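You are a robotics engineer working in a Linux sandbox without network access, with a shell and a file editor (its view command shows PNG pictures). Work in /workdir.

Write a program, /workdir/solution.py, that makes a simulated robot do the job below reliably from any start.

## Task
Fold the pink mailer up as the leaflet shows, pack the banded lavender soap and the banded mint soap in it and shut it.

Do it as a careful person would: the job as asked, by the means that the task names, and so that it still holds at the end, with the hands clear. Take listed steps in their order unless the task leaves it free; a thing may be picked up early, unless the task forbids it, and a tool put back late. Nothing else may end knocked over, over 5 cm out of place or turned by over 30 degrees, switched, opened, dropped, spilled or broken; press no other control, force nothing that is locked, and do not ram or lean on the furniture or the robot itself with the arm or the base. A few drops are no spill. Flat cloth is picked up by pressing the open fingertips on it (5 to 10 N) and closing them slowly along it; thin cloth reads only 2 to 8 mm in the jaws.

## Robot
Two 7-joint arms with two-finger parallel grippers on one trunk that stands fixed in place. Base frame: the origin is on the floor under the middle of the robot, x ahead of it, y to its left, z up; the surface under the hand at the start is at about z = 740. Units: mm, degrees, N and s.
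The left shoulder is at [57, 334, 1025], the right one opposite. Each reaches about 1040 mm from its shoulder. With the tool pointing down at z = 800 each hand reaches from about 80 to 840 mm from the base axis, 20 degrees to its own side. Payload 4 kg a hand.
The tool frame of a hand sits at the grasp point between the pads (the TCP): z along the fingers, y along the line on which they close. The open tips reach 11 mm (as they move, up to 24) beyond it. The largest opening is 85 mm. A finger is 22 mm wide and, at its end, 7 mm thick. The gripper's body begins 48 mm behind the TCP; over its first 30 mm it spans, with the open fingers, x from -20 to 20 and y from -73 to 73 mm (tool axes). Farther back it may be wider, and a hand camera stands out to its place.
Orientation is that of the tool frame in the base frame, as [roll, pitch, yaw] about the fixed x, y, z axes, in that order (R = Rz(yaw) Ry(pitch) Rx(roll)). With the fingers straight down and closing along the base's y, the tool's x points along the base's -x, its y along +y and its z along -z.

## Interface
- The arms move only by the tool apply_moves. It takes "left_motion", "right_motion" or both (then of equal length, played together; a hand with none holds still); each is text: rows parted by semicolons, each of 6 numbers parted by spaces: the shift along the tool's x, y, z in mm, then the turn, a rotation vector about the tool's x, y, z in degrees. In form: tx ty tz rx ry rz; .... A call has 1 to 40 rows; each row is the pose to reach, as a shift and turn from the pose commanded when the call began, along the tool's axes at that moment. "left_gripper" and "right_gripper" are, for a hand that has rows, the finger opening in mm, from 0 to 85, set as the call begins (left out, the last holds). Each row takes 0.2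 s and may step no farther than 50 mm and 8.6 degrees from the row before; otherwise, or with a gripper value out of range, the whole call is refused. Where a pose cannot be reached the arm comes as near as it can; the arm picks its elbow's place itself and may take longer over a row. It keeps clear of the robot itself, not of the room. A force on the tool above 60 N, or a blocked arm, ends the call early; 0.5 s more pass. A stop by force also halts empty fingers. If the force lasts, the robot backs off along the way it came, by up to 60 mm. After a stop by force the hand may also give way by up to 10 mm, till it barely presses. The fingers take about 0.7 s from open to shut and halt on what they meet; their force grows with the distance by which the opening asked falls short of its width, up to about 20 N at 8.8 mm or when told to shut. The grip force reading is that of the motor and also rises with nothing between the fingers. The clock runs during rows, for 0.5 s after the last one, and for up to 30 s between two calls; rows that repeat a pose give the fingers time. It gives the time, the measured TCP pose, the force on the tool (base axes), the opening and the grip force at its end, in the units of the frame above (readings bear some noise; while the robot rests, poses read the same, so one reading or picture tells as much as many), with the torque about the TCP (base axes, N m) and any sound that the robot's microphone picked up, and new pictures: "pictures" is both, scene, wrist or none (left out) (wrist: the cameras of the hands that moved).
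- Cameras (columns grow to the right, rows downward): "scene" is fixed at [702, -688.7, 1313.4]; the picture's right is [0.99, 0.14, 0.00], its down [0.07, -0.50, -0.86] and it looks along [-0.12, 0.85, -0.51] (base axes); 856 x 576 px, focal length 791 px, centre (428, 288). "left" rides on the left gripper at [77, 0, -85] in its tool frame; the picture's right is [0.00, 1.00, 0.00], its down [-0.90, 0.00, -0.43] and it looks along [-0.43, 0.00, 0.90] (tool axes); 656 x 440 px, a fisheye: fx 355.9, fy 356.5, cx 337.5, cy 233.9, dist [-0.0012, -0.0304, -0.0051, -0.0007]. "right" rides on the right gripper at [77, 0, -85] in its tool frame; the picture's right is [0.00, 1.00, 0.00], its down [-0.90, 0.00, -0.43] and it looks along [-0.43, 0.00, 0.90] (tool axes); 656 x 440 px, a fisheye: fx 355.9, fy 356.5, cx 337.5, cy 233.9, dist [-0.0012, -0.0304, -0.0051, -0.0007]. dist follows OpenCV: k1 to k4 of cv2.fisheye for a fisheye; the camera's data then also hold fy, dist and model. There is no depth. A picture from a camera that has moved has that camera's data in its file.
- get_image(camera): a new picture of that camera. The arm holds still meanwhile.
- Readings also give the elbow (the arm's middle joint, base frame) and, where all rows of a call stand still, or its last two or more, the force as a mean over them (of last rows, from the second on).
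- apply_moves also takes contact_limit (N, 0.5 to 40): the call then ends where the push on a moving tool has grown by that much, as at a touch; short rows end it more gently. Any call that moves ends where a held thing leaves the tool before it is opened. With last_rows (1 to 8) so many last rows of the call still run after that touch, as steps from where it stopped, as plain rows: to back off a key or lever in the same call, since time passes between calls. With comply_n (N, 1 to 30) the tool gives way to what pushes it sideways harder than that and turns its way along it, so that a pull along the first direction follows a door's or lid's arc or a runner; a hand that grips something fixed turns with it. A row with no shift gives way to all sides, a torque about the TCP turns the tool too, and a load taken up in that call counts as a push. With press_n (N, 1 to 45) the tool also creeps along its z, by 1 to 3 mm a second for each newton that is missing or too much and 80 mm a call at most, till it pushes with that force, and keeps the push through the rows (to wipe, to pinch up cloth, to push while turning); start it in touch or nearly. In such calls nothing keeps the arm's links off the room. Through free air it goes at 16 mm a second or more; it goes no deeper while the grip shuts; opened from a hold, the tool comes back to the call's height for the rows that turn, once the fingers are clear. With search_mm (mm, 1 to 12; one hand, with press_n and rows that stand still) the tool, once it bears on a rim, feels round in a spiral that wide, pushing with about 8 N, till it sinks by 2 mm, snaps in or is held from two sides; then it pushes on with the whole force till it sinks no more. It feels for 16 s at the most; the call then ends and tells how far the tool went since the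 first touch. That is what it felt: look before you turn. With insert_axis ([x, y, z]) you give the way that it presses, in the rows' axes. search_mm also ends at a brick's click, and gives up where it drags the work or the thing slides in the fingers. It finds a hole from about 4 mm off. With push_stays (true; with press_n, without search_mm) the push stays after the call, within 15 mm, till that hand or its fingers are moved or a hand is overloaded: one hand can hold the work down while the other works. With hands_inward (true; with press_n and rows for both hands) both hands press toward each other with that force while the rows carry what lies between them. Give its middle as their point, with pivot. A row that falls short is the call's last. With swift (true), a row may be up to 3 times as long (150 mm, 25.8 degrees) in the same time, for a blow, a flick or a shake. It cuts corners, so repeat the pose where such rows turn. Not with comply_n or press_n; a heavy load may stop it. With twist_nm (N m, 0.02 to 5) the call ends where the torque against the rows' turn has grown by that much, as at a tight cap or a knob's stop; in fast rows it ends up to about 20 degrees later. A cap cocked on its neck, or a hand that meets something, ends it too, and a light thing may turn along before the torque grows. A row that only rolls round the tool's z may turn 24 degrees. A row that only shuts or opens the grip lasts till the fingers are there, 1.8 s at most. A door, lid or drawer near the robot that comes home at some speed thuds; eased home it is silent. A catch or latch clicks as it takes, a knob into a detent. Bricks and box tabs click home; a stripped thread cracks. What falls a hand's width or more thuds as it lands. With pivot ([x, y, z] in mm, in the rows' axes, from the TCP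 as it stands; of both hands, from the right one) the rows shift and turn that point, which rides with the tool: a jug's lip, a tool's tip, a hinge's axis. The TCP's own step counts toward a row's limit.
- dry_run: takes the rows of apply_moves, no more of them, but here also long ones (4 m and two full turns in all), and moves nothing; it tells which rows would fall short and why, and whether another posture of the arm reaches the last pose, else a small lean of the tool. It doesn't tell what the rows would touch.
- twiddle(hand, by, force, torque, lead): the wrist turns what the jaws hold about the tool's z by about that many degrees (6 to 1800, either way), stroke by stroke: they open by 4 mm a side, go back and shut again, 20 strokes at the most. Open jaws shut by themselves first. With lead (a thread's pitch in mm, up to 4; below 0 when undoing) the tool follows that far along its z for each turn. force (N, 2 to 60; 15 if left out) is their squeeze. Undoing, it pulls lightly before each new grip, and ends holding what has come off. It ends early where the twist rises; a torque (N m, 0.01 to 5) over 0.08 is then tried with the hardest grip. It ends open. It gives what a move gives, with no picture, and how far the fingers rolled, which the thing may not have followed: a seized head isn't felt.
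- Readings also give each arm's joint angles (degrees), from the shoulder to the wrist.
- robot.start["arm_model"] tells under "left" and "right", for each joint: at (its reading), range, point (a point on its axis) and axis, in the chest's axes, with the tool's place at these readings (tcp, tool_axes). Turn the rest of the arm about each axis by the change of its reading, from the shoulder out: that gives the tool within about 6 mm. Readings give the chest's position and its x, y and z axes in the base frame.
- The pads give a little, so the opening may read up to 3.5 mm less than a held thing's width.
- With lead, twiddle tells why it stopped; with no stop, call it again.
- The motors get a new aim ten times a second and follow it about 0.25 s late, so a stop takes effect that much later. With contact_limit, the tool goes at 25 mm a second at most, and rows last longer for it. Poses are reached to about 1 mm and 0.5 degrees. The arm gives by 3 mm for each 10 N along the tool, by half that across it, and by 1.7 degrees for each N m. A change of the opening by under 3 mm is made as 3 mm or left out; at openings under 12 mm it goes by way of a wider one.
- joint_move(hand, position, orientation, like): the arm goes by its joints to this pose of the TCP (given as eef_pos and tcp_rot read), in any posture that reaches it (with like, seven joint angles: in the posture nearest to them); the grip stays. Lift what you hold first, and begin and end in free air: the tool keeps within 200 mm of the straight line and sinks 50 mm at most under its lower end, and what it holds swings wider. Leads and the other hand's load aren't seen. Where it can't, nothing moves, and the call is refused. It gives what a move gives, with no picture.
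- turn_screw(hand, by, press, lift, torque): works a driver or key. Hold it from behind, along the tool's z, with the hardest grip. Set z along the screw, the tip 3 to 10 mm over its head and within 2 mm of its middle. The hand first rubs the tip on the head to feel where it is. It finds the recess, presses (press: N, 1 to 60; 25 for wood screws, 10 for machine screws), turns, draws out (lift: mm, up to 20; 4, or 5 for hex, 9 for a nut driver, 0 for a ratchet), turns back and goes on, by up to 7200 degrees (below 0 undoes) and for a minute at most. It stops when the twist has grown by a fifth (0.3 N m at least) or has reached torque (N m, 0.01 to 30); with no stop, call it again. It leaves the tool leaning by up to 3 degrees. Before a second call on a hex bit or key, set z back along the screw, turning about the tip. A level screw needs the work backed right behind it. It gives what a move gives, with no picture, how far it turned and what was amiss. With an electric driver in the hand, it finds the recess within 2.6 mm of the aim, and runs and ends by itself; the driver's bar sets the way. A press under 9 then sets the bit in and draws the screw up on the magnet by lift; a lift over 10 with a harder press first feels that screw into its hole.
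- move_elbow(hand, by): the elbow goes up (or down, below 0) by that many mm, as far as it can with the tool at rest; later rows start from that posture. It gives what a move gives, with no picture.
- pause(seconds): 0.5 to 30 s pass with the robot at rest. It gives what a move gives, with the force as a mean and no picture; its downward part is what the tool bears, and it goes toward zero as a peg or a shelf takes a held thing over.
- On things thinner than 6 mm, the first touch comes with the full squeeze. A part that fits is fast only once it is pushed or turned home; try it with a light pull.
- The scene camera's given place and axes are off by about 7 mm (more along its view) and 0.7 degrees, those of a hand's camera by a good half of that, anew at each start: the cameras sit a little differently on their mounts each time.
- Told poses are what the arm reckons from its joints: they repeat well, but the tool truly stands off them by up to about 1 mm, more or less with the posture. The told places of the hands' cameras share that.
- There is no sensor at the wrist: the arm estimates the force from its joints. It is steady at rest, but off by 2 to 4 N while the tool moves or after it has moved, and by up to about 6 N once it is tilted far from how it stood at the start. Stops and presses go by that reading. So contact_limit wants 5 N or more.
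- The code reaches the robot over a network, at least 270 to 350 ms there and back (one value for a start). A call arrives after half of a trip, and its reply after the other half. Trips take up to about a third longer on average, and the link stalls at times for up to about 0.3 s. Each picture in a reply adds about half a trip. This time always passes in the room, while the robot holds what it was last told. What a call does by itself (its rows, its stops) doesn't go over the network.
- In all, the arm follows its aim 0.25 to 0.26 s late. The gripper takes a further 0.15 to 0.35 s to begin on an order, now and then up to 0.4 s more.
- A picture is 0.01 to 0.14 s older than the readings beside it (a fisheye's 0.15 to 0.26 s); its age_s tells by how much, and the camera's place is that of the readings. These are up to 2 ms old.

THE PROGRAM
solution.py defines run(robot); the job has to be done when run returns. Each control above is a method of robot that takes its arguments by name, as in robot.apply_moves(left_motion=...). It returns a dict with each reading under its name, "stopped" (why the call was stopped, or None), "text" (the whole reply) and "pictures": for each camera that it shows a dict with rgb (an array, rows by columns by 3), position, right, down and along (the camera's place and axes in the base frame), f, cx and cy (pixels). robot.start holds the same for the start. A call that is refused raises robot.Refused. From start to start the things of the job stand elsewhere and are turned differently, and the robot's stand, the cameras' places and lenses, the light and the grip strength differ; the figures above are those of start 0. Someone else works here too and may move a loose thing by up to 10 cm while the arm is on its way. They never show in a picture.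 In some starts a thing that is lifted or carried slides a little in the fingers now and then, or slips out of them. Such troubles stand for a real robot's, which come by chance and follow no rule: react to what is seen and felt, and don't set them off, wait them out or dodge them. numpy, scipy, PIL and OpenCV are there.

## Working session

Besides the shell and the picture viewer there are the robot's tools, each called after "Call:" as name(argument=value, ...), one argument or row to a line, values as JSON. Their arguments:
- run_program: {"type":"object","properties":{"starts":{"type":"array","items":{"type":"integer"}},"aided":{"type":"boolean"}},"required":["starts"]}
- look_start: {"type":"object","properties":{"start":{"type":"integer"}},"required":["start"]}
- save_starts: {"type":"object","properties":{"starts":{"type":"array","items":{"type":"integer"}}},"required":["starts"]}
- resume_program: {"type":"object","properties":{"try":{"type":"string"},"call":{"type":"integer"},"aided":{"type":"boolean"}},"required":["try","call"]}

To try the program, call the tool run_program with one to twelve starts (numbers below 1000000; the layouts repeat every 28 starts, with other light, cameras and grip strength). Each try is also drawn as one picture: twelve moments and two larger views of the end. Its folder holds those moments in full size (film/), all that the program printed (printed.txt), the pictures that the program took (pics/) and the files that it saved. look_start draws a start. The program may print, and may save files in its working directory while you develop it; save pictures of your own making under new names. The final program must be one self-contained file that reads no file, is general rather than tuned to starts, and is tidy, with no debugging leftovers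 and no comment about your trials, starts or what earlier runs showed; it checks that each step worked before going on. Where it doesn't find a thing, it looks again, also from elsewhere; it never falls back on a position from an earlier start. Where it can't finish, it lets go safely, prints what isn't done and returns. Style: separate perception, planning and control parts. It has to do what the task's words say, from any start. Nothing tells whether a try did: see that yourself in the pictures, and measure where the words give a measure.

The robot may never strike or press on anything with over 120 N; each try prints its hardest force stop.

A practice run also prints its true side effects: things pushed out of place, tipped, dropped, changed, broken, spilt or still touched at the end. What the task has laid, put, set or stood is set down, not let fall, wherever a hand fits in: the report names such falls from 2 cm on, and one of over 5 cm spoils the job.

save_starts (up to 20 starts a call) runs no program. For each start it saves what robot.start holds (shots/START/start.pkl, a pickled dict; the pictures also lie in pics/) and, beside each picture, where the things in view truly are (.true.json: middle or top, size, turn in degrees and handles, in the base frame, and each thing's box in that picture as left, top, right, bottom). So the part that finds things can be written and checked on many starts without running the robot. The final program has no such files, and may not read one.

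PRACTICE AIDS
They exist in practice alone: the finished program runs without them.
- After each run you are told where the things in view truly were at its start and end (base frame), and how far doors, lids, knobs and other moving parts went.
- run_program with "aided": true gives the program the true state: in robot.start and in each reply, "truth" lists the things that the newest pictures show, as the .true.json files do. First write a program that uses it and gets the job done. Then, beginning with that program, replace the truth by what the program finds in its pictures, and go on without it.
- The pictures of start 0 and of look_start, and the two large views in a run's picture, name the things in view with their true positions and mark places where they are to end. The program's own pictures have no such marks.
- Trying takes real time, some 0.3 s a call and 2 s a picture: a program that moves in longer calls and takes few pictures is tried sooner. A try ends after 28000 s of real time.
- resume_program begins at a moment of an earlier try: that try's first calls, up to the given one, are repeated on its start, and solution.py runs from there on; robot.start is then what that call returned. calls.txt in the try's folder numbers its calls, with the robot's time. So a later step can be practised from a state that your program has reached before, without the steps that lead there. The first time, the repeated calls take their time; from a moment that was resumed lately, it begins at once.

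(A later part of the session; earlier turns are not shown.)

```bash
cd /workdir && cat src/70_job.py dev/log.py; cat tmp/x1.py
```

```text
# ========================================================================================= the job


class Job(Pilot):
    TRIES = 4

    def __init__(self, robot):
        super().__init__(robot)
        self.recipe, self.sites = Recipe(), None
        self.packed = {}   # where each packed soap lies in the box
        self.carried = None

    def tasks(self):
        walls, lid = self.recipe.walls, self.recipe.lid
        yield 'finding the things', self.begin
        for i, step in enumerate(walls):
            yield f'folding the {step.crease}', partial(self.fold, step, walls[i:] + lid)
        for name in SOAPS:
            yield f'packing the {name} soap', partial(self.pack, name)
        for i, step in enumerate(lid):
            yield f'folding the {step.crease}', partial(self.fold, step, lid[i:], len(lid) - i)
        yield 'taking the hands away', self.stand_back

    def run(self):
        tasks = list(self.tasks())
        for done, (name, task) in enumerate(tasks):
            if not self.persist(name, task):
                self.persist('taking the hands away', self.stand_back)
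                print('Not done:', ', '.join(dict.fromkeys(name for name, _ in tasks[done:-1])))
                return
        print('The mailer is folded, packed and shut.')

    def persist(self, name, task):
        for attempt in range(self.TRIES):
            try:
                if attempt:
                    self.put_down_safely()
                    self.come_free()
                task(again=attempt > 0)
                return True
            except Trouble as trouble:
                print(f'Trouble in {name}: {trouble}')
        return False

    def begin(self, again):
        self.survey()
        self.sites = Sites(self.planner)
        for name in set(SOAPS) - set(self.soaps):
            self.search_soap(name)

    def stand_back(self, again):
        self.put_down_safely()
        self.release()
        for hand in HANDS:
            self.rest(hand)

    # ------------------------------------------------------------------------------------- folding

    def fold(self, step, ahead, together=1, again=False):
        if again:
            self.check(step, step.ways[0][1].hand)
            if step.is_done(self.mailer):
                return
        for _ in range(4):
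            self.find_room(ahead, together, choosy=again)
            place = self.mailer.place
            grasp, stroke = way = self.sites.best_way(step, self.mailer, list(self.soaps.values()), self.grasp)
            self.clear_away(spread_over([place], low_parts(way)))
            if grasp is None or grasp is not self.grasp or distance_between(self.grasp_place, place) > 4:
                if grasp:
                    self.take(grasp, passing=self.sites.passing(way, place))
                else:
                    self.release()
                self.look(stroke.hand)
            if distance_between(self.mailer.place, place) <= (4 if grasp else 15):
                break
        else:
            raise Trouble("the mailer doesn't stay where it is")
        self.perform(stroke)
        self.mailer = step.result(self.mailer)
        self.check(step, stroke.hand)
        if not step.is_done(self.mailer):
            raise Trouble(f'it stands at {self.mailer[step.crease]:.0f} degrees')

    def check(self, step, hand):
        self.look(hand, step.camera, step.crease)

    def find_room(self, steps, together, choosy=False):
        """Slides the mailer, if need be, to where the arms can do the next steps."""
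        can_pinch = self.mailer['front wall'] > 65
        for enough in [13 if choosy else 11 if can_pinch else 8] + [7] * 4:
            path = self.sites.next_place(self.mailer, steps, list(self.soaps.values()), together, enough)
            if len(path) == 1:
                return
            grasps = self.recipe.pinches if can_pinch else self.recipe.presses
            grasp, path = self.sites.grasp_to_slide(grasps, path)
            swept = spread_over(path[1:], lying_parts(self.mailer))
            self.clear_away(np.hstack([swept.reshape(1, -1, 4), spread_over(path[:1], grasp.low)]), margin=4)
            poses = [on_table(*place) @ grasp.grip for place in path]
            self.take(grasp, poses + list(on_table(*path[-1]) @ grasp.path[::-1]))
            self.look(OTHER[grasp.hand])
            if distance_between(self.mailer.place, path[0]) < 10:
                self.rest(OTHER[grasp.hand], make_room=False)
                self.slide(grasp, poses, path[-1])
                self.look(OTHER[grasp.hand])
        raise Trouble('no place was reached at which the arms have room')

    def slide(self, grasp, poses, goal):
        pressing = inverse(on_table(*self.grasp_place)) @ self.hands.aim[grasp.hand]
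        try:
            self.hands.move(grasp.hand, poses + [on_table(*goal) @ pressing], step=16)
        finally:
            self.grasp_place = place_of(self.hands.aim[grasp.hand] @ inverse(pressing))
            self.mailer = self.mailer.at(self.grasp_place)

    # ------------------------------------------------------------------------------------- the soaps

    def clear_away(self, balls, margin=8):
        for name in list(self.soaps):
            if soaps_met([self.soaps[name]], balls, margin).any():
                self.release()
                self.set_aside(name, self.pick_up(name, self.recipe.fetching_grips), balls[0])

    def pack(self, name, again):
        if again:
            self.look_into_box(HANDS[0])
        while name not in self.packed:
            self.find_room(self.recipe.lid, len(self.recipe.lid))
            self.release()
            if again or name not in self.soaps:
                self.search_soap(name)
            halves = [half for half in SIDE if all(np.sign(x) != SIDE[half] for x, _ in self.packed.values())] or list(SIDE)
            if self.sites.pick(self.soaps[name], self.recipe.packing_grips, self.mailer, halves).score < 7:
                self.set_aside(name, self.pick_up(name, self.recipe.fetching_grips), np.zeros((0, 4)))
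            pick = self.pick_up(name, self.recipe.packing_grips, halves)
            self.put_down(pick, pick.grip.in_box(pick.half, self.mailer.frame), pick.grip.size + 8)
            self.look_into_box(pick.hand)
            if name not in self.packed:
                raise Trouble("it doesn't show in the box")

    def look_into_box(self, hand):
        view = self.look(hand)
        for name in SOAPS:
            spot = soap_in_box(view, name, self.mailer)
            if spot is not None:
                self.packed[name] = spot
                self.soaps.pop(name, None)

    def pick_up(self, name, grips, halves=()):
        """Goes over a soap, looks at it once more from there and takes it."""
        for _ in range(4):
            expected = self.soaps[name]
            pick = self.sites.pick(expected, grips, self.mailer, halves)
            if pick.score < 0:
                raise Trouble(f'the {name} soap is out of reach')
            hand, grip = pick.hand, pick.grip
            frame = grip.frame(expected, pick.turn)
            self.travel(hand, [frame @ p for p in poses_of(grip.hover + grip.take)])
            self.hands.play(hand, grip.hover, frame)
            seen = locate_soap([self.view(hand)], name, self.planner.room, expected)
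            if seen is None:
                self.search_soap(name)
                continue
            self.soaps[name] = seen = np.r_[seen[:2], expected[2] + wrap(seen[2] - expected[2], 180)]
            if distance_between(seen, expected) < 14:
                self.hands.play(hand, grip.take[:2], grip.frame(seen, pick.turn))
                self.carried, pick.name = pick, name
                self.hands.play(hand, grip.take[2:], grip.frame(seen, pick.turn), carrying=True)
                return pick
        raise Trouble(f"the {name} soap doesn't stay where it is")

    def set_aside(self, name, pick, balls):
        """Sets the soap that a hand carries down within easy reach, clear of the mailer and of some balls."""
        balls = np.vstack([balls, spread_over([self.mailer.place], lying_parts(self.mailer))[0]])
        others = [place for other, place in self.soaps.items() if other != name]
        frame = self.sites.spot_aside(pick, self.soaps[name], self.mailer, balls, others, self.recipe.packing_grips)
        if frame is None:
            raise Trouble(f'there is no free spot for the {name} soap')
        self.put_down(pick, frame @ pick.grip.grip, min(85, pick.grip.size + 24))
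        self.soaps[name] = pick.grip.soap_place(frame)

    def put_down(self, pick, laid, opening):
        hands, hand = self.hands, pick.hand
        self.travel(hand, [raised(laid, 85), laid], carrying=True)
        hands.move(hand, [raised(laid, 85)], carrying=True)
        self.check_grip()
        if hands.lower(hand, raised(laid, -2)) > SOAP[2] + 9:
            hands.move(hand, [raised(laid, 85)], carrying=True)
            raise Trouble('the soap met something on its way down')
        self.check_grip()
        self.carried = None
        hands.move(hand, [hands.aim[hand]], opening, settle=3)
        hands.move(hand, [backed(hands.aim[hand], 100)], step=25)

    def check_grip(self):
        if self.hands.opening(self.carried.hand) < SOAP[2] - 5:
            self.carried = None
            raise Trouble('the soap slipped out')

    def put_down_safely(self):
        """After a trouble: a soap that is still in the jaws goes back to the table."""
        pick = self.carried
        if pick and self.hands.opening(pick.hand) > SOAP[2] - 5:
            self.set_aside(pick.name, pick, np.zeros((0, 4)))
        self.carried = None


def run(robot):
    Job(robot).run()

# ---- development wrapper
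import time, pickle, traceback, zlib, base64
np.set_printoptions(precision=1, suppress=True, linewidth=200)
OFFLINE = False
SHORT = lambda n: ''.join(w[0] for w in n.split()).upper()

class DevJob(Job):
    VERBOSE = False
    def __init__(self, robot):
        super().__init__(robot)
        self.truth, self.line, self.t0, self.n = {}, [], time.time(), 0
        self.spent = {}
        hands = self.hands; call, picture = hands.call, hands.picture
        def note(o):
            self.n += 1
            for t in o.get('truth') or []: self.truth[t['name']] = t
        def call2(control, **kw):
            t = hands.reading['time_s']
            try: return call(control, **kw)
            finally:
                c = self.spent.setdefault(control, [0, 0]); c[0] += 1; c[1] += round(hands.reading['time_s'] - t)
                note(hands.reading)
                if hands.reading['stopped']: self.say('STOP[%d] %s' % (self.n, hands.reading['stopped'][:70]))
                if hands.reading.get('heard'): self.say('heard:' + hands.reading['heard'])
        def picture2(camera):
            o = robot.get_image(camera=camera); note(o); self.pics.append((camera, o['pictures'][camera], o.get('truth'))); return o['pictures'][camera]
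        hands.call, hands.picture, self.pics = call2, picture2, []
        route = self.planner.route
        def route2(trip):
            r = route(trip)
            if r.score < -8: pickle.dump({**trip.__dict__, 'mailer': (trip.mailer.place, trip.mailer.angles)}, open('%sroute_%03d.pkl' % ('/workdir/tmp/' * OFFLINE, self.n), 'wb'))
            self.last_route[trip.hand] = 'rt%s%.0f(%s)' % (trip.hand[0], r.score, self.why(trip, r)) if r.score < 4 or self.VERBOSE else None
            return r
        self.last_route, self.index = {}, 0
        if 'STATE' in globals(): self.restore(pickle.loads(zlib.decompress(base64.b64decode(STATE))))
        self.planner.route = route2
    def why(self, trip, r):
        P = self.planner; arm = P.arms[trip.hand]; others, joints, now, poses, mailer, other_holds = trip.others, trip.joints, trip.now, trip.poses, trip.mailer, trip.other_holds
        drop, q = r.swings[-1]; course, short = arm.follow(q[None], key_poses([drop] + poses)[None]); balls = arm.balls(course)
        risen, sh = arm.follow(joints[None], key_poses([now, r.rise])[None]); legs = [risen[0, -1]] + [q for _, q in r.swings]
        sw = min(P.swing_clearance(trip, a, b[None], keep_out(mailer))[0] for a, b in zip(legs, legs[1:]))
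        v = dict(j=arm.margin(course).min(), t=trunk_clearance(balls).min() / 2, r=P.room.clearance(balls, RADII).min() / 2 + 5, a=arm_clearance(balls, others, not other_holds).min() / 2 + 5, sw=sw - 15, sh=15 - 3 * short[0], up=15 - 3 * sh[0])
        return ' '.join('%s%.0f' % (k, x + 15 * (k == 'sw')) for k, x in v.items() if x < 12) + ' x%d' % len(r.swings) * (len(r.swings) > 1)
    def travel(self, hand, *a, **k):
        self.last_route[hand] = None
        try: super().travel(hand, *a, **k)
        finally:
            if self.last_route.get(hand): self.say(self.last_route[hand])
    def grasps(self):
        K = self.recipe; return K.pinches + K.presses + [g for s in K.walls + K.lid for g, _ in s.ways]
    def save(self, name):
        R = self.planner.room; self.index += 1
        pickle.dump(dict(index=self.index - 1, n=self.n, cameras={k: c.__dict__ for k, c in self.cameras.items()}, place=self.mailer.place, angles=self.mailer.angles, soaps=self.soaps, packed=self.packed,
                         heights=R.heights.astype(np.int16), table=np.array(R.table, np.uint8), grasp=None if self.grasp is None else self.grasps().index(self.grasp), grasp_place=self.grasp_place,
                         aim=self.hands.aim, commanded=self.hands.commanded, width=self.hands.width), open('state_%03d.pkl' % self.n, 'wb'))
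    def restore(self, s):
        for k, c in self.cameras.items(): c.__dict__.update(s['cameras'][k])
        self.mailer = Mailer(s['place'], s['angles']); self.soaps, self.packed, self.index, self.n = s['soaps'], s['packed'], s['index'], s['n']
        def carve(R, *a): R.heights, R.table = s['heights'].astype(float), s['table']
        old, Room.carve = Room.carve, carve; self.planner.room = Room([0]); Room.carve = old; self.sites = Sites(self.planner)
        self.grasp, self.grasp_place = None if s['grasp'] is None else self.grasps()[s['grasp']], s['grasp_place']
        if s['aim']: self.hands.aim, self.hands.commanded, self.hands.width = s['aim'], s['commanded'], s['width']
    def tasks(self): return list(super().tasks())[self.index:]
    def say(self, text): self.line.append(text)
    def flush(self):
        if self.line: print(' '.join(self.line), flush=True); self.line = []
    def true_mailer(self):
        t = self.truth.get('pink mailer')
        if t is None: return None
        return Mailer((*t['centre'][:2], t['yaw']), [self.truth.get('pink mailer ' + n.replace('wing', 'lid wing'), {}).get('now', 0) for n in Mailer.NAMES])
    def errors(self):
        t = self.true_mailer()
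        if t is None: return ''
        d = place_of(inverse(t.frame) @ self.mailer.frame)
        return 'e(%.1f %.1f %.1f)' % tuple(d) + ''.join(' %s%.0f/%.0f' % (SHORT(n), a, b) for n, a, b in zip(Mailer.NAMES, self.mailer.angles, t.angles) if abs(a - b) > 7)
    def look(self, hand, camera=-90, crease=None):
        try: view = super().look(hand, camera, crease)
        finally: self.say('L%d%s' % (self.n, hand[0]) + (' %s=%.0f' % (SHORT(crease), self.mailer[crease]) if crease else '') + ' ' + self.errors())
        return view
    def survey(self):
        super().survey(); self.say('%s %s' % (self.mailer.place, self.errors()))
        for n, p in self.soaps.items():
            t = self.truth.get('banded %s soap' % n)
            self.say('%s %s' % (n[0], p.round()) + (' e%s' % np.r_[p[:2] - t['centre'][:2], wrap(p[2] + 90 - t['yaw'], 180)] if t else ''))
    def slide(self, grasp, poses, goal):
        self.say('slide%s %s>%s' % (grasp.hand[0], self.mailer.place.round(), goal.round())); super().slide(grasp, poses, goal)
    def pick_up(self, name, grips, halves=()):
        pick = super().pick_up(name, grips, halves)
        self.say('pick %s %s t%d s%d sc%.0f w%.0f' % (name[0], pick.hand[0], pick.grip.tilt, pick.grip.size, pick.score, self.hands.opening(pick.hand))); return pick
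    def perform(self, stroke, *a, **k):
        self.say(('G' if isinstance(stroke, Grasp) else 'S') + '%d%s' % (self.n, stroke.hand[0])); super().perform(stroke, *a, **k)
    def persist(self, name, task):
        def task2(again):
            self.say('[%d %.0fs] %s:' % (self.n, self.hands.reading['time_s'], name.replace('folding the ', '')))
            if not again and not OFFLINE: self.save(name)
            try: task(again=again)
            finally: self.flush()
        return super().persist(name, task2)

def run(robot):
    job = DevJob(robot)
    try: experiment(job) if 'experiment' in globals() else job.run()
    except Exception: job.flush(); print(traceback.format_exc()[-1200:])
    t = job.true_mailer()
    if t is not None: print(' '.join('%s%.0f' % (SHORT(n), a) for n, a in zip(Mailer.NAMES[1:], t.angles[1:])))
    print('calls', job.n, 'sim %.0f real %.0f' % (job.hands.reading['time_s'], time.time() - job.t0), job.spent)
    if not OFFLINE:
        pickle.dump(([(c, {k: v for k, v in p.items() if k != 'rgb'}, t) for c, p, t in job.pics], {k: c.__dict__ for k, c in job.cameras.items()}), open('log.pkl', 'wb'))

def show(J, tag, names='BW L LW LOW LWT LIW LFE LBE', hand=None):
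    t = J.true_mailer(); a = dict(zip(map(SHORT, Mailer.NAMES), t.angles)); r = J.hands.reading
    print(tag, ' '.join('%s%.0f' % (n, a[n]) for n in names.split()), *([] if hand is None else ['w%.1f' % J.hands.opening(hand), 'give', J.mailer.frame[:3, :3].T @ J.hands.give(hand)]), *J.line, flush=True); J.line = []
def stepwise(J, stroke, names, tag=''):
    F = J.mailer.frame; J.travel(stroke.hand, [F @ p for p in poses_of(stroke.moves)])
    for i, m in enumerate(stroke.moves):
        J.hands.play(stroke.hand, [m], F); show(J, '%s%d' % (tag, i), names, stroke.hand)
def experiment(J):
    J.look('left'); show(J,'start')
    def at(x, y): return tool((x, y, 112), 0, leaning(0, 50))
    stepwise(J,Stroke('left',[Move([at(170, 135)], 0), Move([at(100, 135), at(100, 79)], step=15), Move([at(100, 69)]), Move([at(100, 59)], settle=2),Move([at(100, 100), at(190, 100)])]),'BW L LW LBE RBE','n')
    J.look('left'); show(J,'look'); S=SideWall()
    down=[Move([S.astride(17,10)],settle=1),Move([S.astride(14,10)],settle=1)]
    stepwise(J,Stroke('left',S.lift+S.roll+S.close[:2]+down+[Move([S.astride(14,10)],24,settle=2)]+S.close[3:]+S.seat),'BW LOW LWT LIW LFE LBE','s')
```

```bash
cd /workdir && cat src/20_see.py
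```

```text
# ====================================================================================== perception


class Camera:
    """What has been learnt about a camera: the table's colour in it, and how it sits off its told place."""

    def __init__(self, name):
        self.cast = None
        self.error = np.zeros(6)
        self.doubt = np.repeat((8.0, 0.8) if name == 'scene' else (4.0, 0.4), 3)


class View:
    """A picture, with its colours told apart by how they differ from the table's."""

    def __init__(self, picture, camera):
        self.camera = camera
        self.told = pose(picture['position'], np.array([picture[axis] for axis in ('right', 'down', 'along')]).T)
        self.focal = np.array([picture['f'], picture.get('fy', picture['f'])])
        self.centre = np.array([picture['cx'], picture['cy']]) - 0.5
        self.lens = np.r_[1, picture['dist']] if picture.get('model') == 'fisheye' else None
        rgb = cv2.GaussianBlur(picture['rgb'].astype(np.float32), (0, 0), 0.8)
        chroma = np.log((rgb[..., ::2] + 4) / (rgb[..., 1:2] + 4))
        self.grey, lit = rgb.mean(-1), rgb.max(-1) > 22
        if camera.cast is None:
            camera.cast = self.table_colour(chroma[rgb[..., 1] > 45])
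        red, blue = np.moveaxis(chroma - camera.cast.astype(np.float32), -1, 0)
        self.pinkness = np.minimum.reduce([red, 0.73 * (red + blue), 0.3 + red - blue + red.clip(0) / 3]) * lit - 0.26
        self.table = (abs(red + 0.05) < 0.13) & (abs(blue + 0.03) < 0.13) & lit
        self.backdrop = self.table | (blue < -0.08) & lit
        self.vote = (self.pinkness > 0).astype(np.float32) - self.table
        self.soaps = {'lavender': (blue > 0.45) & (blue > red + 0.05) & lit, 'mint': (red < -0.25) & (blue < 0) & lit}

    @staticmethod
    def table_colour(chroma):
        """The least red of the colours that fill much of the picture."""
        bins = np.arange(-0.8, 0.8, 0.02)
        shares = ndimage.uniform_filter(np.histogram2d(*chroma.T, bins=bins)[0], 5) * 25 / len(chroma)
        peaks = np.argwhere((shares == ndimage.maximum_filter(shares, 5)) & (shares >= min(0.05, shares.max())))
        return np.median(chroma[np.linalg.norm(chroma - bins[peaks[0]] - 0.01, axis=1) < 0.07], axis=0)

    @property
    def frame(self):
        return self.told @ pose(self.camera.error[:3], from_rotvec(self.camera.error[3:]))

    def project(self, points):
        local = apply(inverse(self.frame), points)
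        aside = np.hypot(local[..., 0], local[..., 1]) + 1e-9
        angle = np.minimum(np.arctan2(aside, local[..., 2]), 1.4)
        radius = np.tan(angle) if self.lens is None else angle * np.polyval(self.lens[::-1], angle ** 2)
        return self.centre + self.focal * local[..., :2] * (radius / aside)[..., None]

    def on_plane(self, pixels, height):
        """Where the rays through some pixels meet a level plane."""
        offset = (pixels - self.centre) / self.focal
        radius = np.linalg.norm(offset, axis=-1, keepdims=True) + 1e-9
        angle = np.arctan(radius) if self.lens is None else radius
        for _ in range(0 if self.lens is None else 4):
            angle = radius / np.polyval(self.lens[::-1], angle ** 2)
        frame = self.frame
        rays = np.concatenate([offset / radius * np.sin(angle), np.cos(angle)], -1) @ frame[:3, :3].T
        return frame[:3, 3] + rays * (height - frame[2, 3]) / np.minimum(rays[..., 2:], -0.02)

    @staticmethod
    def sample(image, pixels, smooth=False):
        rows_columns = np.moveaxis(pixels[..., ::-1], -1, 0)
        return ndimage.map_coordinates(image, rows_columns, order=int(smooth), cval=0)

    def inside(self, pixels, border=4):
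        return ((pixels > border) & (pixels < np.array(self.table.shape[::-1]) - 1 - border)).all(-1)

    def faces(self, mailer):
        """For each point of the outlines, the face of the card that is turned toward the camera."""
        frames = mailer.frame @ mailer.panel_frames()
        return np.sign(((self.frame[:3, 3] - frames[:, :3, 3]) * frames[:, :3, 2]).sum(1))[EDGE_PANELS]

    def outline(self, mailer, faces, shifts=0):
        return self.project(apply(mailer.frame, mailer.locate(EDGE_PANELS, EDGE_POINTS + shifts, faces)))

    def silhouette(self, mailer):
        pixels = np.round(self.outline(mailer, self.faces(mailer)) * 8).astype(np.int32)
        mask = np.zeros(self.table.shape, np.uint8)
        for index in range(len(Mailer.NAMES)):
            cv2.fillPoly(mask, [pixels[EDGE_PANELS == index]], 1, shift=3)
        return mask

    def agreement(self, mailer):
        return self.vote[self.silhouette(mailer) > 0].sum()


class EdgeMatch:
    """Pairs the points on the mailer's silhouette with the nearest places where pink gives way to the background."""

    def __init__(self, view, mailer, reach):
        self.view, self.faces = view, view.faces(mailer)
        pixels = view.outline(mailer, self.faces)
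        along = view.outline(mailer, self.faces, EDGE_NORMALS[:, ::-1] * (1, -1)) - pixels
        normals = along[:, ::-1] * (1, -1) / (np.linalg.norm(along, axis=1, keepdims=True) + 1e-9)
        normals *= np.sign(((view.outline(mailer, self.faces, EDGE_NORMALS) - pixels) * normals).sum(1))[:, None]
        mask = view.silhouette(mailer)
        bare = view.inside(pixels) & (view.sample(mask, pixels + 2.5 * normals) + view.sample(mask, pixels + 7 * normals) == 0)
        steps = np.arange(-reach, reach + 1.0)
        lines = pixels[:, None] + normals[:, None] * steps[:, None]
        profile = view.sample(view.pinkness, lines, smooth=True)
        crossing = (profile[:, :-1] > 0) & (profile[:, 1:] <= 0)
        crossing &= view.sample(view.backdrop, lines[:, :-1] + 5 * normals[:, None])
        offsets = steps[:-1] + profile[:, :-1] / np.maximum(profile[:, :-1] - profile[:, 1:], 1e-6)
        offsets = np.where(crossing, offsets, np.inf)
        offsets = offsets[np.arange(len(pixels)), abs(offsets).argmin(1)]
        self.used = bare & np.isfinite(offsets)
        self.normals = normals[self.used]
        self.targets = pixels[self.used] + self.normals * offsets[self.used, None]
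        belied = (view.sample(view.table, pixels - 4 * normals) | (view.sample(view.pinkness, pixels + 4 * normals) > 0))
        self.hits, self.misses = (bare & (abs(offsets) < 2)).sum(), (bare & belied).sum()

    def residuals(self, mailer):
        return ((self.view.outline(mailer, self.faces)[self.used] - self.targets) * self.normals).sum(1)


def fit_mailer(views, expected, calibrate=()):
    """Fits place and angles to the edges in some views, and with them the errors of the cameras to calibrate.

    Gives the mailer, the number of edge points that bear it out and the number that belie it.
    """
    count = len(Mailer.NAMES)
    prior = np.concatenate([expected.place, expected.angles] + [np.zeros(6) for _ in calibrate])
    doubt = np.concatenate([(50, 50, 20), expected.spread()] + [camera.doubt for camera in calibrate])
    values = np.concatenate([prior[:3 + count]] + [camera.error for camera in calibrate])

    def unpack(values):
        for camera, error in zip(calibrate, values[3 + count:].reshape(-1, 6)):
            camera.error = error
        return Mailer(values[:3], values[3:3 + count])

    def residuals(values):
        mailer = unpack(values)
        return np.concatenate([match.residuals(mailer) for match in matches])

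    for reach in (20, 16, 12, 8, 5, 4, 3, 3):
        matches = [EdgeMatch(view, unpack(values), reach) for view in views]
        now = residuals(values)
        weights = 0.5 / (1 + (now / (reach / 3)) ** 2)
        jacobian = np.array([(residuals(values + 0.05 * unit) - now) / 0.05 for unit in np.eye(len(values))])
        values = values - np.linalg.solve(jacobian * weights @ jacobian.T + np.diag(doubt ** -2),
                                          jacobian @ (weights * now) + (values - prior) / doubt ** 2)
    matches = [EdgeMatch(view, unpack(values), 3) for view in views]
    return unpack(values), sum(match.hits for match in matches), sum(match.misses for match in matches)


def search_place(views, mailer, span, turn):
    """The place near the mailer's present one at which its panels best cover what is pink."""
    points = mailer.locate(EDGE_PANELS[::5], (EDGE_POINTS - 5 * EDGE_NORMALS)[::5])
    best = mailer.place
    for span, step, turn, yaw_step in ((span, 20, turn, 10), (20, 5, 10, 2.5)):
        shifts = np.arange(-span, span + 1, step)
        places = best + np.stack(np.meshgrid(shifts, shifts, np.arange(-turn, turn + 0.1, yaw_step)), -1).reshape(-1, 3)
        moved = placed(places, points) + (0, 0, TABLE_Z)
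        votes = sum(view.sample(view.vote, view.project(moved)).sum(1) for view in views)
        best = places[votes.argmax()]
    return mailer.at(best)


def search_angle(views, mailer, crease):
    """The angle of one crease at which the silhouette best covers what is pink; in doubt it stays."""
    choices = [mailer.bent({crease: angle}) for angle in range(0, 125, 6)]
    votes = [sum(view.agreement(choice) for view in views) - 4 * abs(choice[crease] - mailer[crease]) for choice in choices]
    stays = max(votes) < sum(view.agreement(mailer) for view in views) + 40
    return mailer if stays else choices[np.argmax(votes)]


def find_mailer(views, expected, crease=None):
    """The mailer as the views show it, where it was expected or near there, or None; a crease may have any angle."""
    for moved in (False, True):
        mailer = search_place(views, expected, 140, 40) if moved else expected
        mailer, hits, misses = fit_mailer(views, mailer)
        other = search_angle(views, mailer, crease) if crease else mailer
        if other is not mailer:
            mailer, hits, misses = fit_mailer(views, expected.at(mailer.place).bent({crease: other[crease]}))
        if hits > 50 and misses < hits / 6:
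            return mailer
    return None


def find_blank(views, calibrate):
    """Searches for the flat blank around the largest pink patches on the table."""
    cells = np.stack(np.meshgrid(np.arange(100, 1200, 8.0), np.arange(-1100, 1100, 8.0), [TABLE_Z + CARD]), -1)[:, :, 0]
    pink = sum(view.sample(view.vote, view.project(cells)) for view in views) > 0
    labels, _ = ndimage.label(ndimage.binary_opening(pink, iterations=2))
    sizes = np.bincount(labels.ravel())[1:]
    for label in np.argsort(-sizes)[:min(3, (sizes > 300).sum())] + 1:
        x, y, _ = cells[labels == label].mean(0)
        blank = search_place(views, Mailer((x, y, 0)), 160, 180)
        blank, hits, misses = fit_mailer(views, blank, calibrate)
        if hits > 150 and misses < hits / 6:
            return blank
    return None


def find_soap(view, name, bottom=TABLE_Z):
    """The frames (y along the bar) at which a bar of soap fits the patches of its colour, the best fitting first."""
    mask = cv2.morphologyEx(view.soaps[name].astype(np.uint8), cv2.MORPH_OPEN, np.ones((2, 2)), anchor=(0, 0))
    pixels = np.argwhere(mask & view.soaps[name])[:, ::-1].astype(float)
    points = view.on_plane(pixels, bottom + SOAP[2] * 0.7)[:, :2]
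    corners = np.array([(x, y, z) for x in (-0.5, 0.5) for y in (-0.5, 0.5) for z in (0, 1)]) * (SOAP[1], SOAP[0], SOAP[2])
    directions = np.c_[cos(np.arange(0, 360, 15)), sin(np.arange(0, 360, 15))].T
    found = []
    while len(points) > 60 and len(found) < 4:
        seeds = points[::len(points) // 30]
        middle = seeds[(np.linalg.norm(points - seeds[:, None], axis=-1) < 45).sum(1).argmax()]
        for radius in (90, 75, 62):
            own = np.linalg.norm(points - middle, axis=1) < radius
            middle = (points[own].min(0) + points[own].max(0)) / 2
        extent = (pixels[own] @ directions).max(0)
        scale = np.linalg.norm(view.frame[:3, 3] - (*middle, bottom)) / view.focal[0]

        def gaps(values):
            seen = view.project(placed(values[None, :3], corners)[0] + (0, 0, bottom))
            return np.r_[((seen @ directions).max(0) - extent) * scale - values[3], values[3] - 1]

        axis = np.linalg.eigh(np.cov(points[own].T) + np.eye(2))[1][:, 1] if own.sum() > 2 else (1, 0)
        fit = least_squares(gaps, (*middle, bearing(axis) - 90, 1), loss='soft_l1', f_scale=1.5)
        cut_off = not view.inside(pixels[own], 2).all()
        found.append(SoapSighting(fit.x[:3], np.sqrt(np.mean(fit.fun ** 2)) + 5 * cut_off, scale))
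        pixels, points = pixels[~own], points[~own]
    return sorted((sighting for sighting in found if sighting.misfit < 3.2), key=lambda sighting: sighting.misfit)


def locate_soap(views, name, room, near=None):
    """The place on the table that most views give for a soap, or None."""
    sightings = [sighting for view in views for sighting in find_soap(view, name)
                 if room.lookup(room.to_edge, sighting.place) > 0
                 and (near is None or np.linalg.norm(sighting.place[:2] - near[:2]) < 200)]

    def doubt(one):
        return one.misfit * one.grain / sum(np.linalg.norm(one.place[:2] - other.place[:2]) < 25 for other in sightings) ** 2

    return min(sightings, key=doubt).place if sightings else None


def soap_in_box(view, name, mailer):
    """Where in the mailer's frame a soap shows inside the box, or None."""
    pixels = np.argwhere(view.soaps[name])[:, ::-1]
    points = apply(inverse(mailer.frame), view.on_plane(pixels, TABLE_Z + CARD + SOAP[2]))[:, :2]
    points = points[(abs(points) < (HALF_WIDTH - 4, HALF_DEPTH + 2)).all(1)]
    area = len(points) * (np.linalg.norm(view.frame[:3, 3] - mailer.frame[:3, 3]) / view.focal[0]) ** 2
    return np.median(points, axis=0) if area > 350 else None


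@dataclass
class SoapSighting:
    place: np.ndarray
    misfit: float  # mm
    grain: float   # mm for each pixel


class Room:
    """The table and what stands on it. A spot is known to be free where a camera sees the table through it."""

    CELL = 10.0
    CORNER = np.array([0.0, -1300.0, TABLE_Z])
    SHAPE = (130, 260, 46)
    TALLEST = 290

    def __init__(self, views=(), mailer=None):
        cells = np.moveaxis(np.indices(self.SHAPE), 0, -1) * self.CELL + self.CORNER
        self.table = self.heights = np.zeros(self.SHAPE[:2])
        if views:
            self.carve(cells[:, :, :int(self.TALLEST / self.CELL)], views, mailer)
        else:
            self.heights = self.TALLEST * (cells[:, :, 0, 0] > 300)
        self.space = ndimage.distance_transform_edt(cells[..., 2] >= TABLE_Z + self.heights[..., None]) * self.CELL
        self.to_things = self.signed_distance(self.heights > 0)
        self.to_edge = self.signed_distance(self.table == 0)

    def carve(self, cells, views, mailer):
        free, ground = np.zeros(cells.shape[:3], bool), np.zeros(cells.shape[:2], bool)
        for view in views:
            mask = self.flat_ground(view, mailer)
            seen = view.sample(mask, view.project(cells))
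            free |= seen
            # The table's side has the colour of its top, so a spot must pass a little lower down as well.
            ground |= seen[:, :, 0] & view.sample(mask, view.project(cells[:, :, 0] - (0, 0, 25)))
        labels, _ = ndimage.label(ndimage.binary_opening(ground, iterations=2))
        ground = np.argwhere(labels == np.bincount(labels[labels > 0]).argmax())[:, ::-1].astype(np.int32)
        self.table = cv2.fillConvexPoly(np.zeros(self.SHAPE[:2], np.uint8), cv2.convexHull(ground), 1)
        corners = cv2.boxPoints(cv2.minAreaRect(ground))
        top = cv2.fillConvexPoly(np.zeros_like(self.table), np.round(corners).astype(np.int32), 1)
        heights = np.where(free.any(2), free.argmax(2) * self.CELL, self.TALLEST)
        self.heights = ndimage.grey_opening(heights * ndimage.binary_erosion(top, iterations=3), size=2)
        spots = cells[:, :, 0, :2]
        self.trim_leaflet(spots, views, mailer.place[:2])
        # A table may well stand against a wall with the long side that is turned away from the robot.
        corners = corners[:, ::-1] * self.CELL + self.CORNER[:2]
        across = min((corners[1] - corners[0], corners[2] - corners[1]), key=np.linalg.norm)
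        across = across / np.linalg.norm(across) * np.sign(across @ corners.mean(0))
        self.heights[spots @ across > (corners @ across).max()] = 1000

    def trim_leaflet(self, spots, views, near):
        """Cuts the nearest tall block back to the leaning board on which the views agree, if there is one."""
        distances = np.where(self.heights >= self.TALLEST, np.linalg.norm(spots - near, axis=-1), np.inf)
        if distances.min() > 700:
            return
        labels, _ = ndimage.label(self.heights > 0)
        block = labels == labels.flat[distances.argmin()]
        corners = cv2.approxPolyDP(cv2.convexHull(spots[block].astype(np.float32)), 14, True)[:, 0]
        sides = [side for side in zip(corners, np.roll(corners, 1, axis=0)) if np.linalg.norm(side[1] - side[0]) > 250]
        if not sides:
            return
        first, last = min(sides, key=lambda side: np.linalg.norm(np.mean(side, axis=0) - near))
        back = (last - first)[::-1] * (1, -1) / np.linalg.norm(last - first)
        back *= np.sign(back @ (first - near))
        foot = np.pad(np.linspace(first, last, 70)[8:-8], ((0, 0), (0, 1))) + (0, 0, TABLE_Z)

        def agreement(lean):
            face = foot + np.arange(20, 220, 5)[:, None, None] * np.r_[back * sin(lean), cos(lean)]
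            prints = []
            for view in views:
                pixels = view.project(face)
                if view.inside(pixels).mean() > 0.8:
                    grey = np.log(view.sample(view.grey, pixels) + 10)
                    detail = np.clip(ndimage.gaussian_filter(grey, 1.5) - ndimage.gaussian_filter(grey, 5), -0.15, 0.15)
                    prints.append(detail.ravel())
            return np.sort(np.triu(np.corrcoef(prints), 1).ravel())[-2:].mean() if len(prints) > 1 else 0

        score, lean = max((agreement(lean), lean) for lean in range(4, 50, 2))
        if score > 0.4:
            face = ((spots - first) @ back + 15) * cos(lean) / sin(lean)
            self.heights[block] = np.clip(face, 20, self.heights)[block]

    @staticmethod
    def flat_ground(view, mailer):
        """The pixels that show the table, the flat blank or a soap."""
        mask = view.table | (view.silhouette(mailer) > 0) & (view.pinkness > 0)
        mask = mask.astype(np.uint8)
        for name in SOAPS:
            for sighting in find_soap(view, name):
                rim = [(31 * x, 45 * y, z) for x in (-1, 1) for y in (-1, 1) for z in (0, SOAP[2])]
                pixels = view.project(apply(on_table(*sighting.place), rim)).astype(np.int32)
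                cv2.fillConvexPoly(mask, cv2.convexHull(pixels), 1)
        blank = cv2.dilate(view.silhouette(mailer), np.ones((9, 9)))
        mask = cv2.morphologyEx(mask, cv2.MORPH_CLOSE, np.ones((3, 3))) | blank & cv2.dilate(mask, np.ones((9, 9)))
        _, labels, stats, _ = cv2.connectedComponentsWithStats(cv2.erode(mask, np.ones((3, 3))), connectivity=4)
        return (labels > 0) & (stats[labels, cv2.CC_STAT_AREA] > 2500)

    def signed_distance(self, mask):
        cells = np.where(mask, 0.5 - ndimage.distance_transform_edt(mask), ndimage.distance_transform_edt(~mask) - 0.5)
        return cells * self.CELL

    def lookup(self, grid, points):
        index = np.round((points[..., :grid.ndim] - self.CORNER[:grid.ndim]) / self.CELL).astype(int)
        return grid[tuple(np.moveaxis(np.clip(index, 0, np.array(grid.shape) - 1), -1, 0))]

    def clearance(self, balls, radii):
        above = np.maximum(0, balls[..., 2] - TABLE_Z - self.CELL * self.SHAPE[2])
        return (self.lookup(self.space, balls) + above - radii).min(-1)
```

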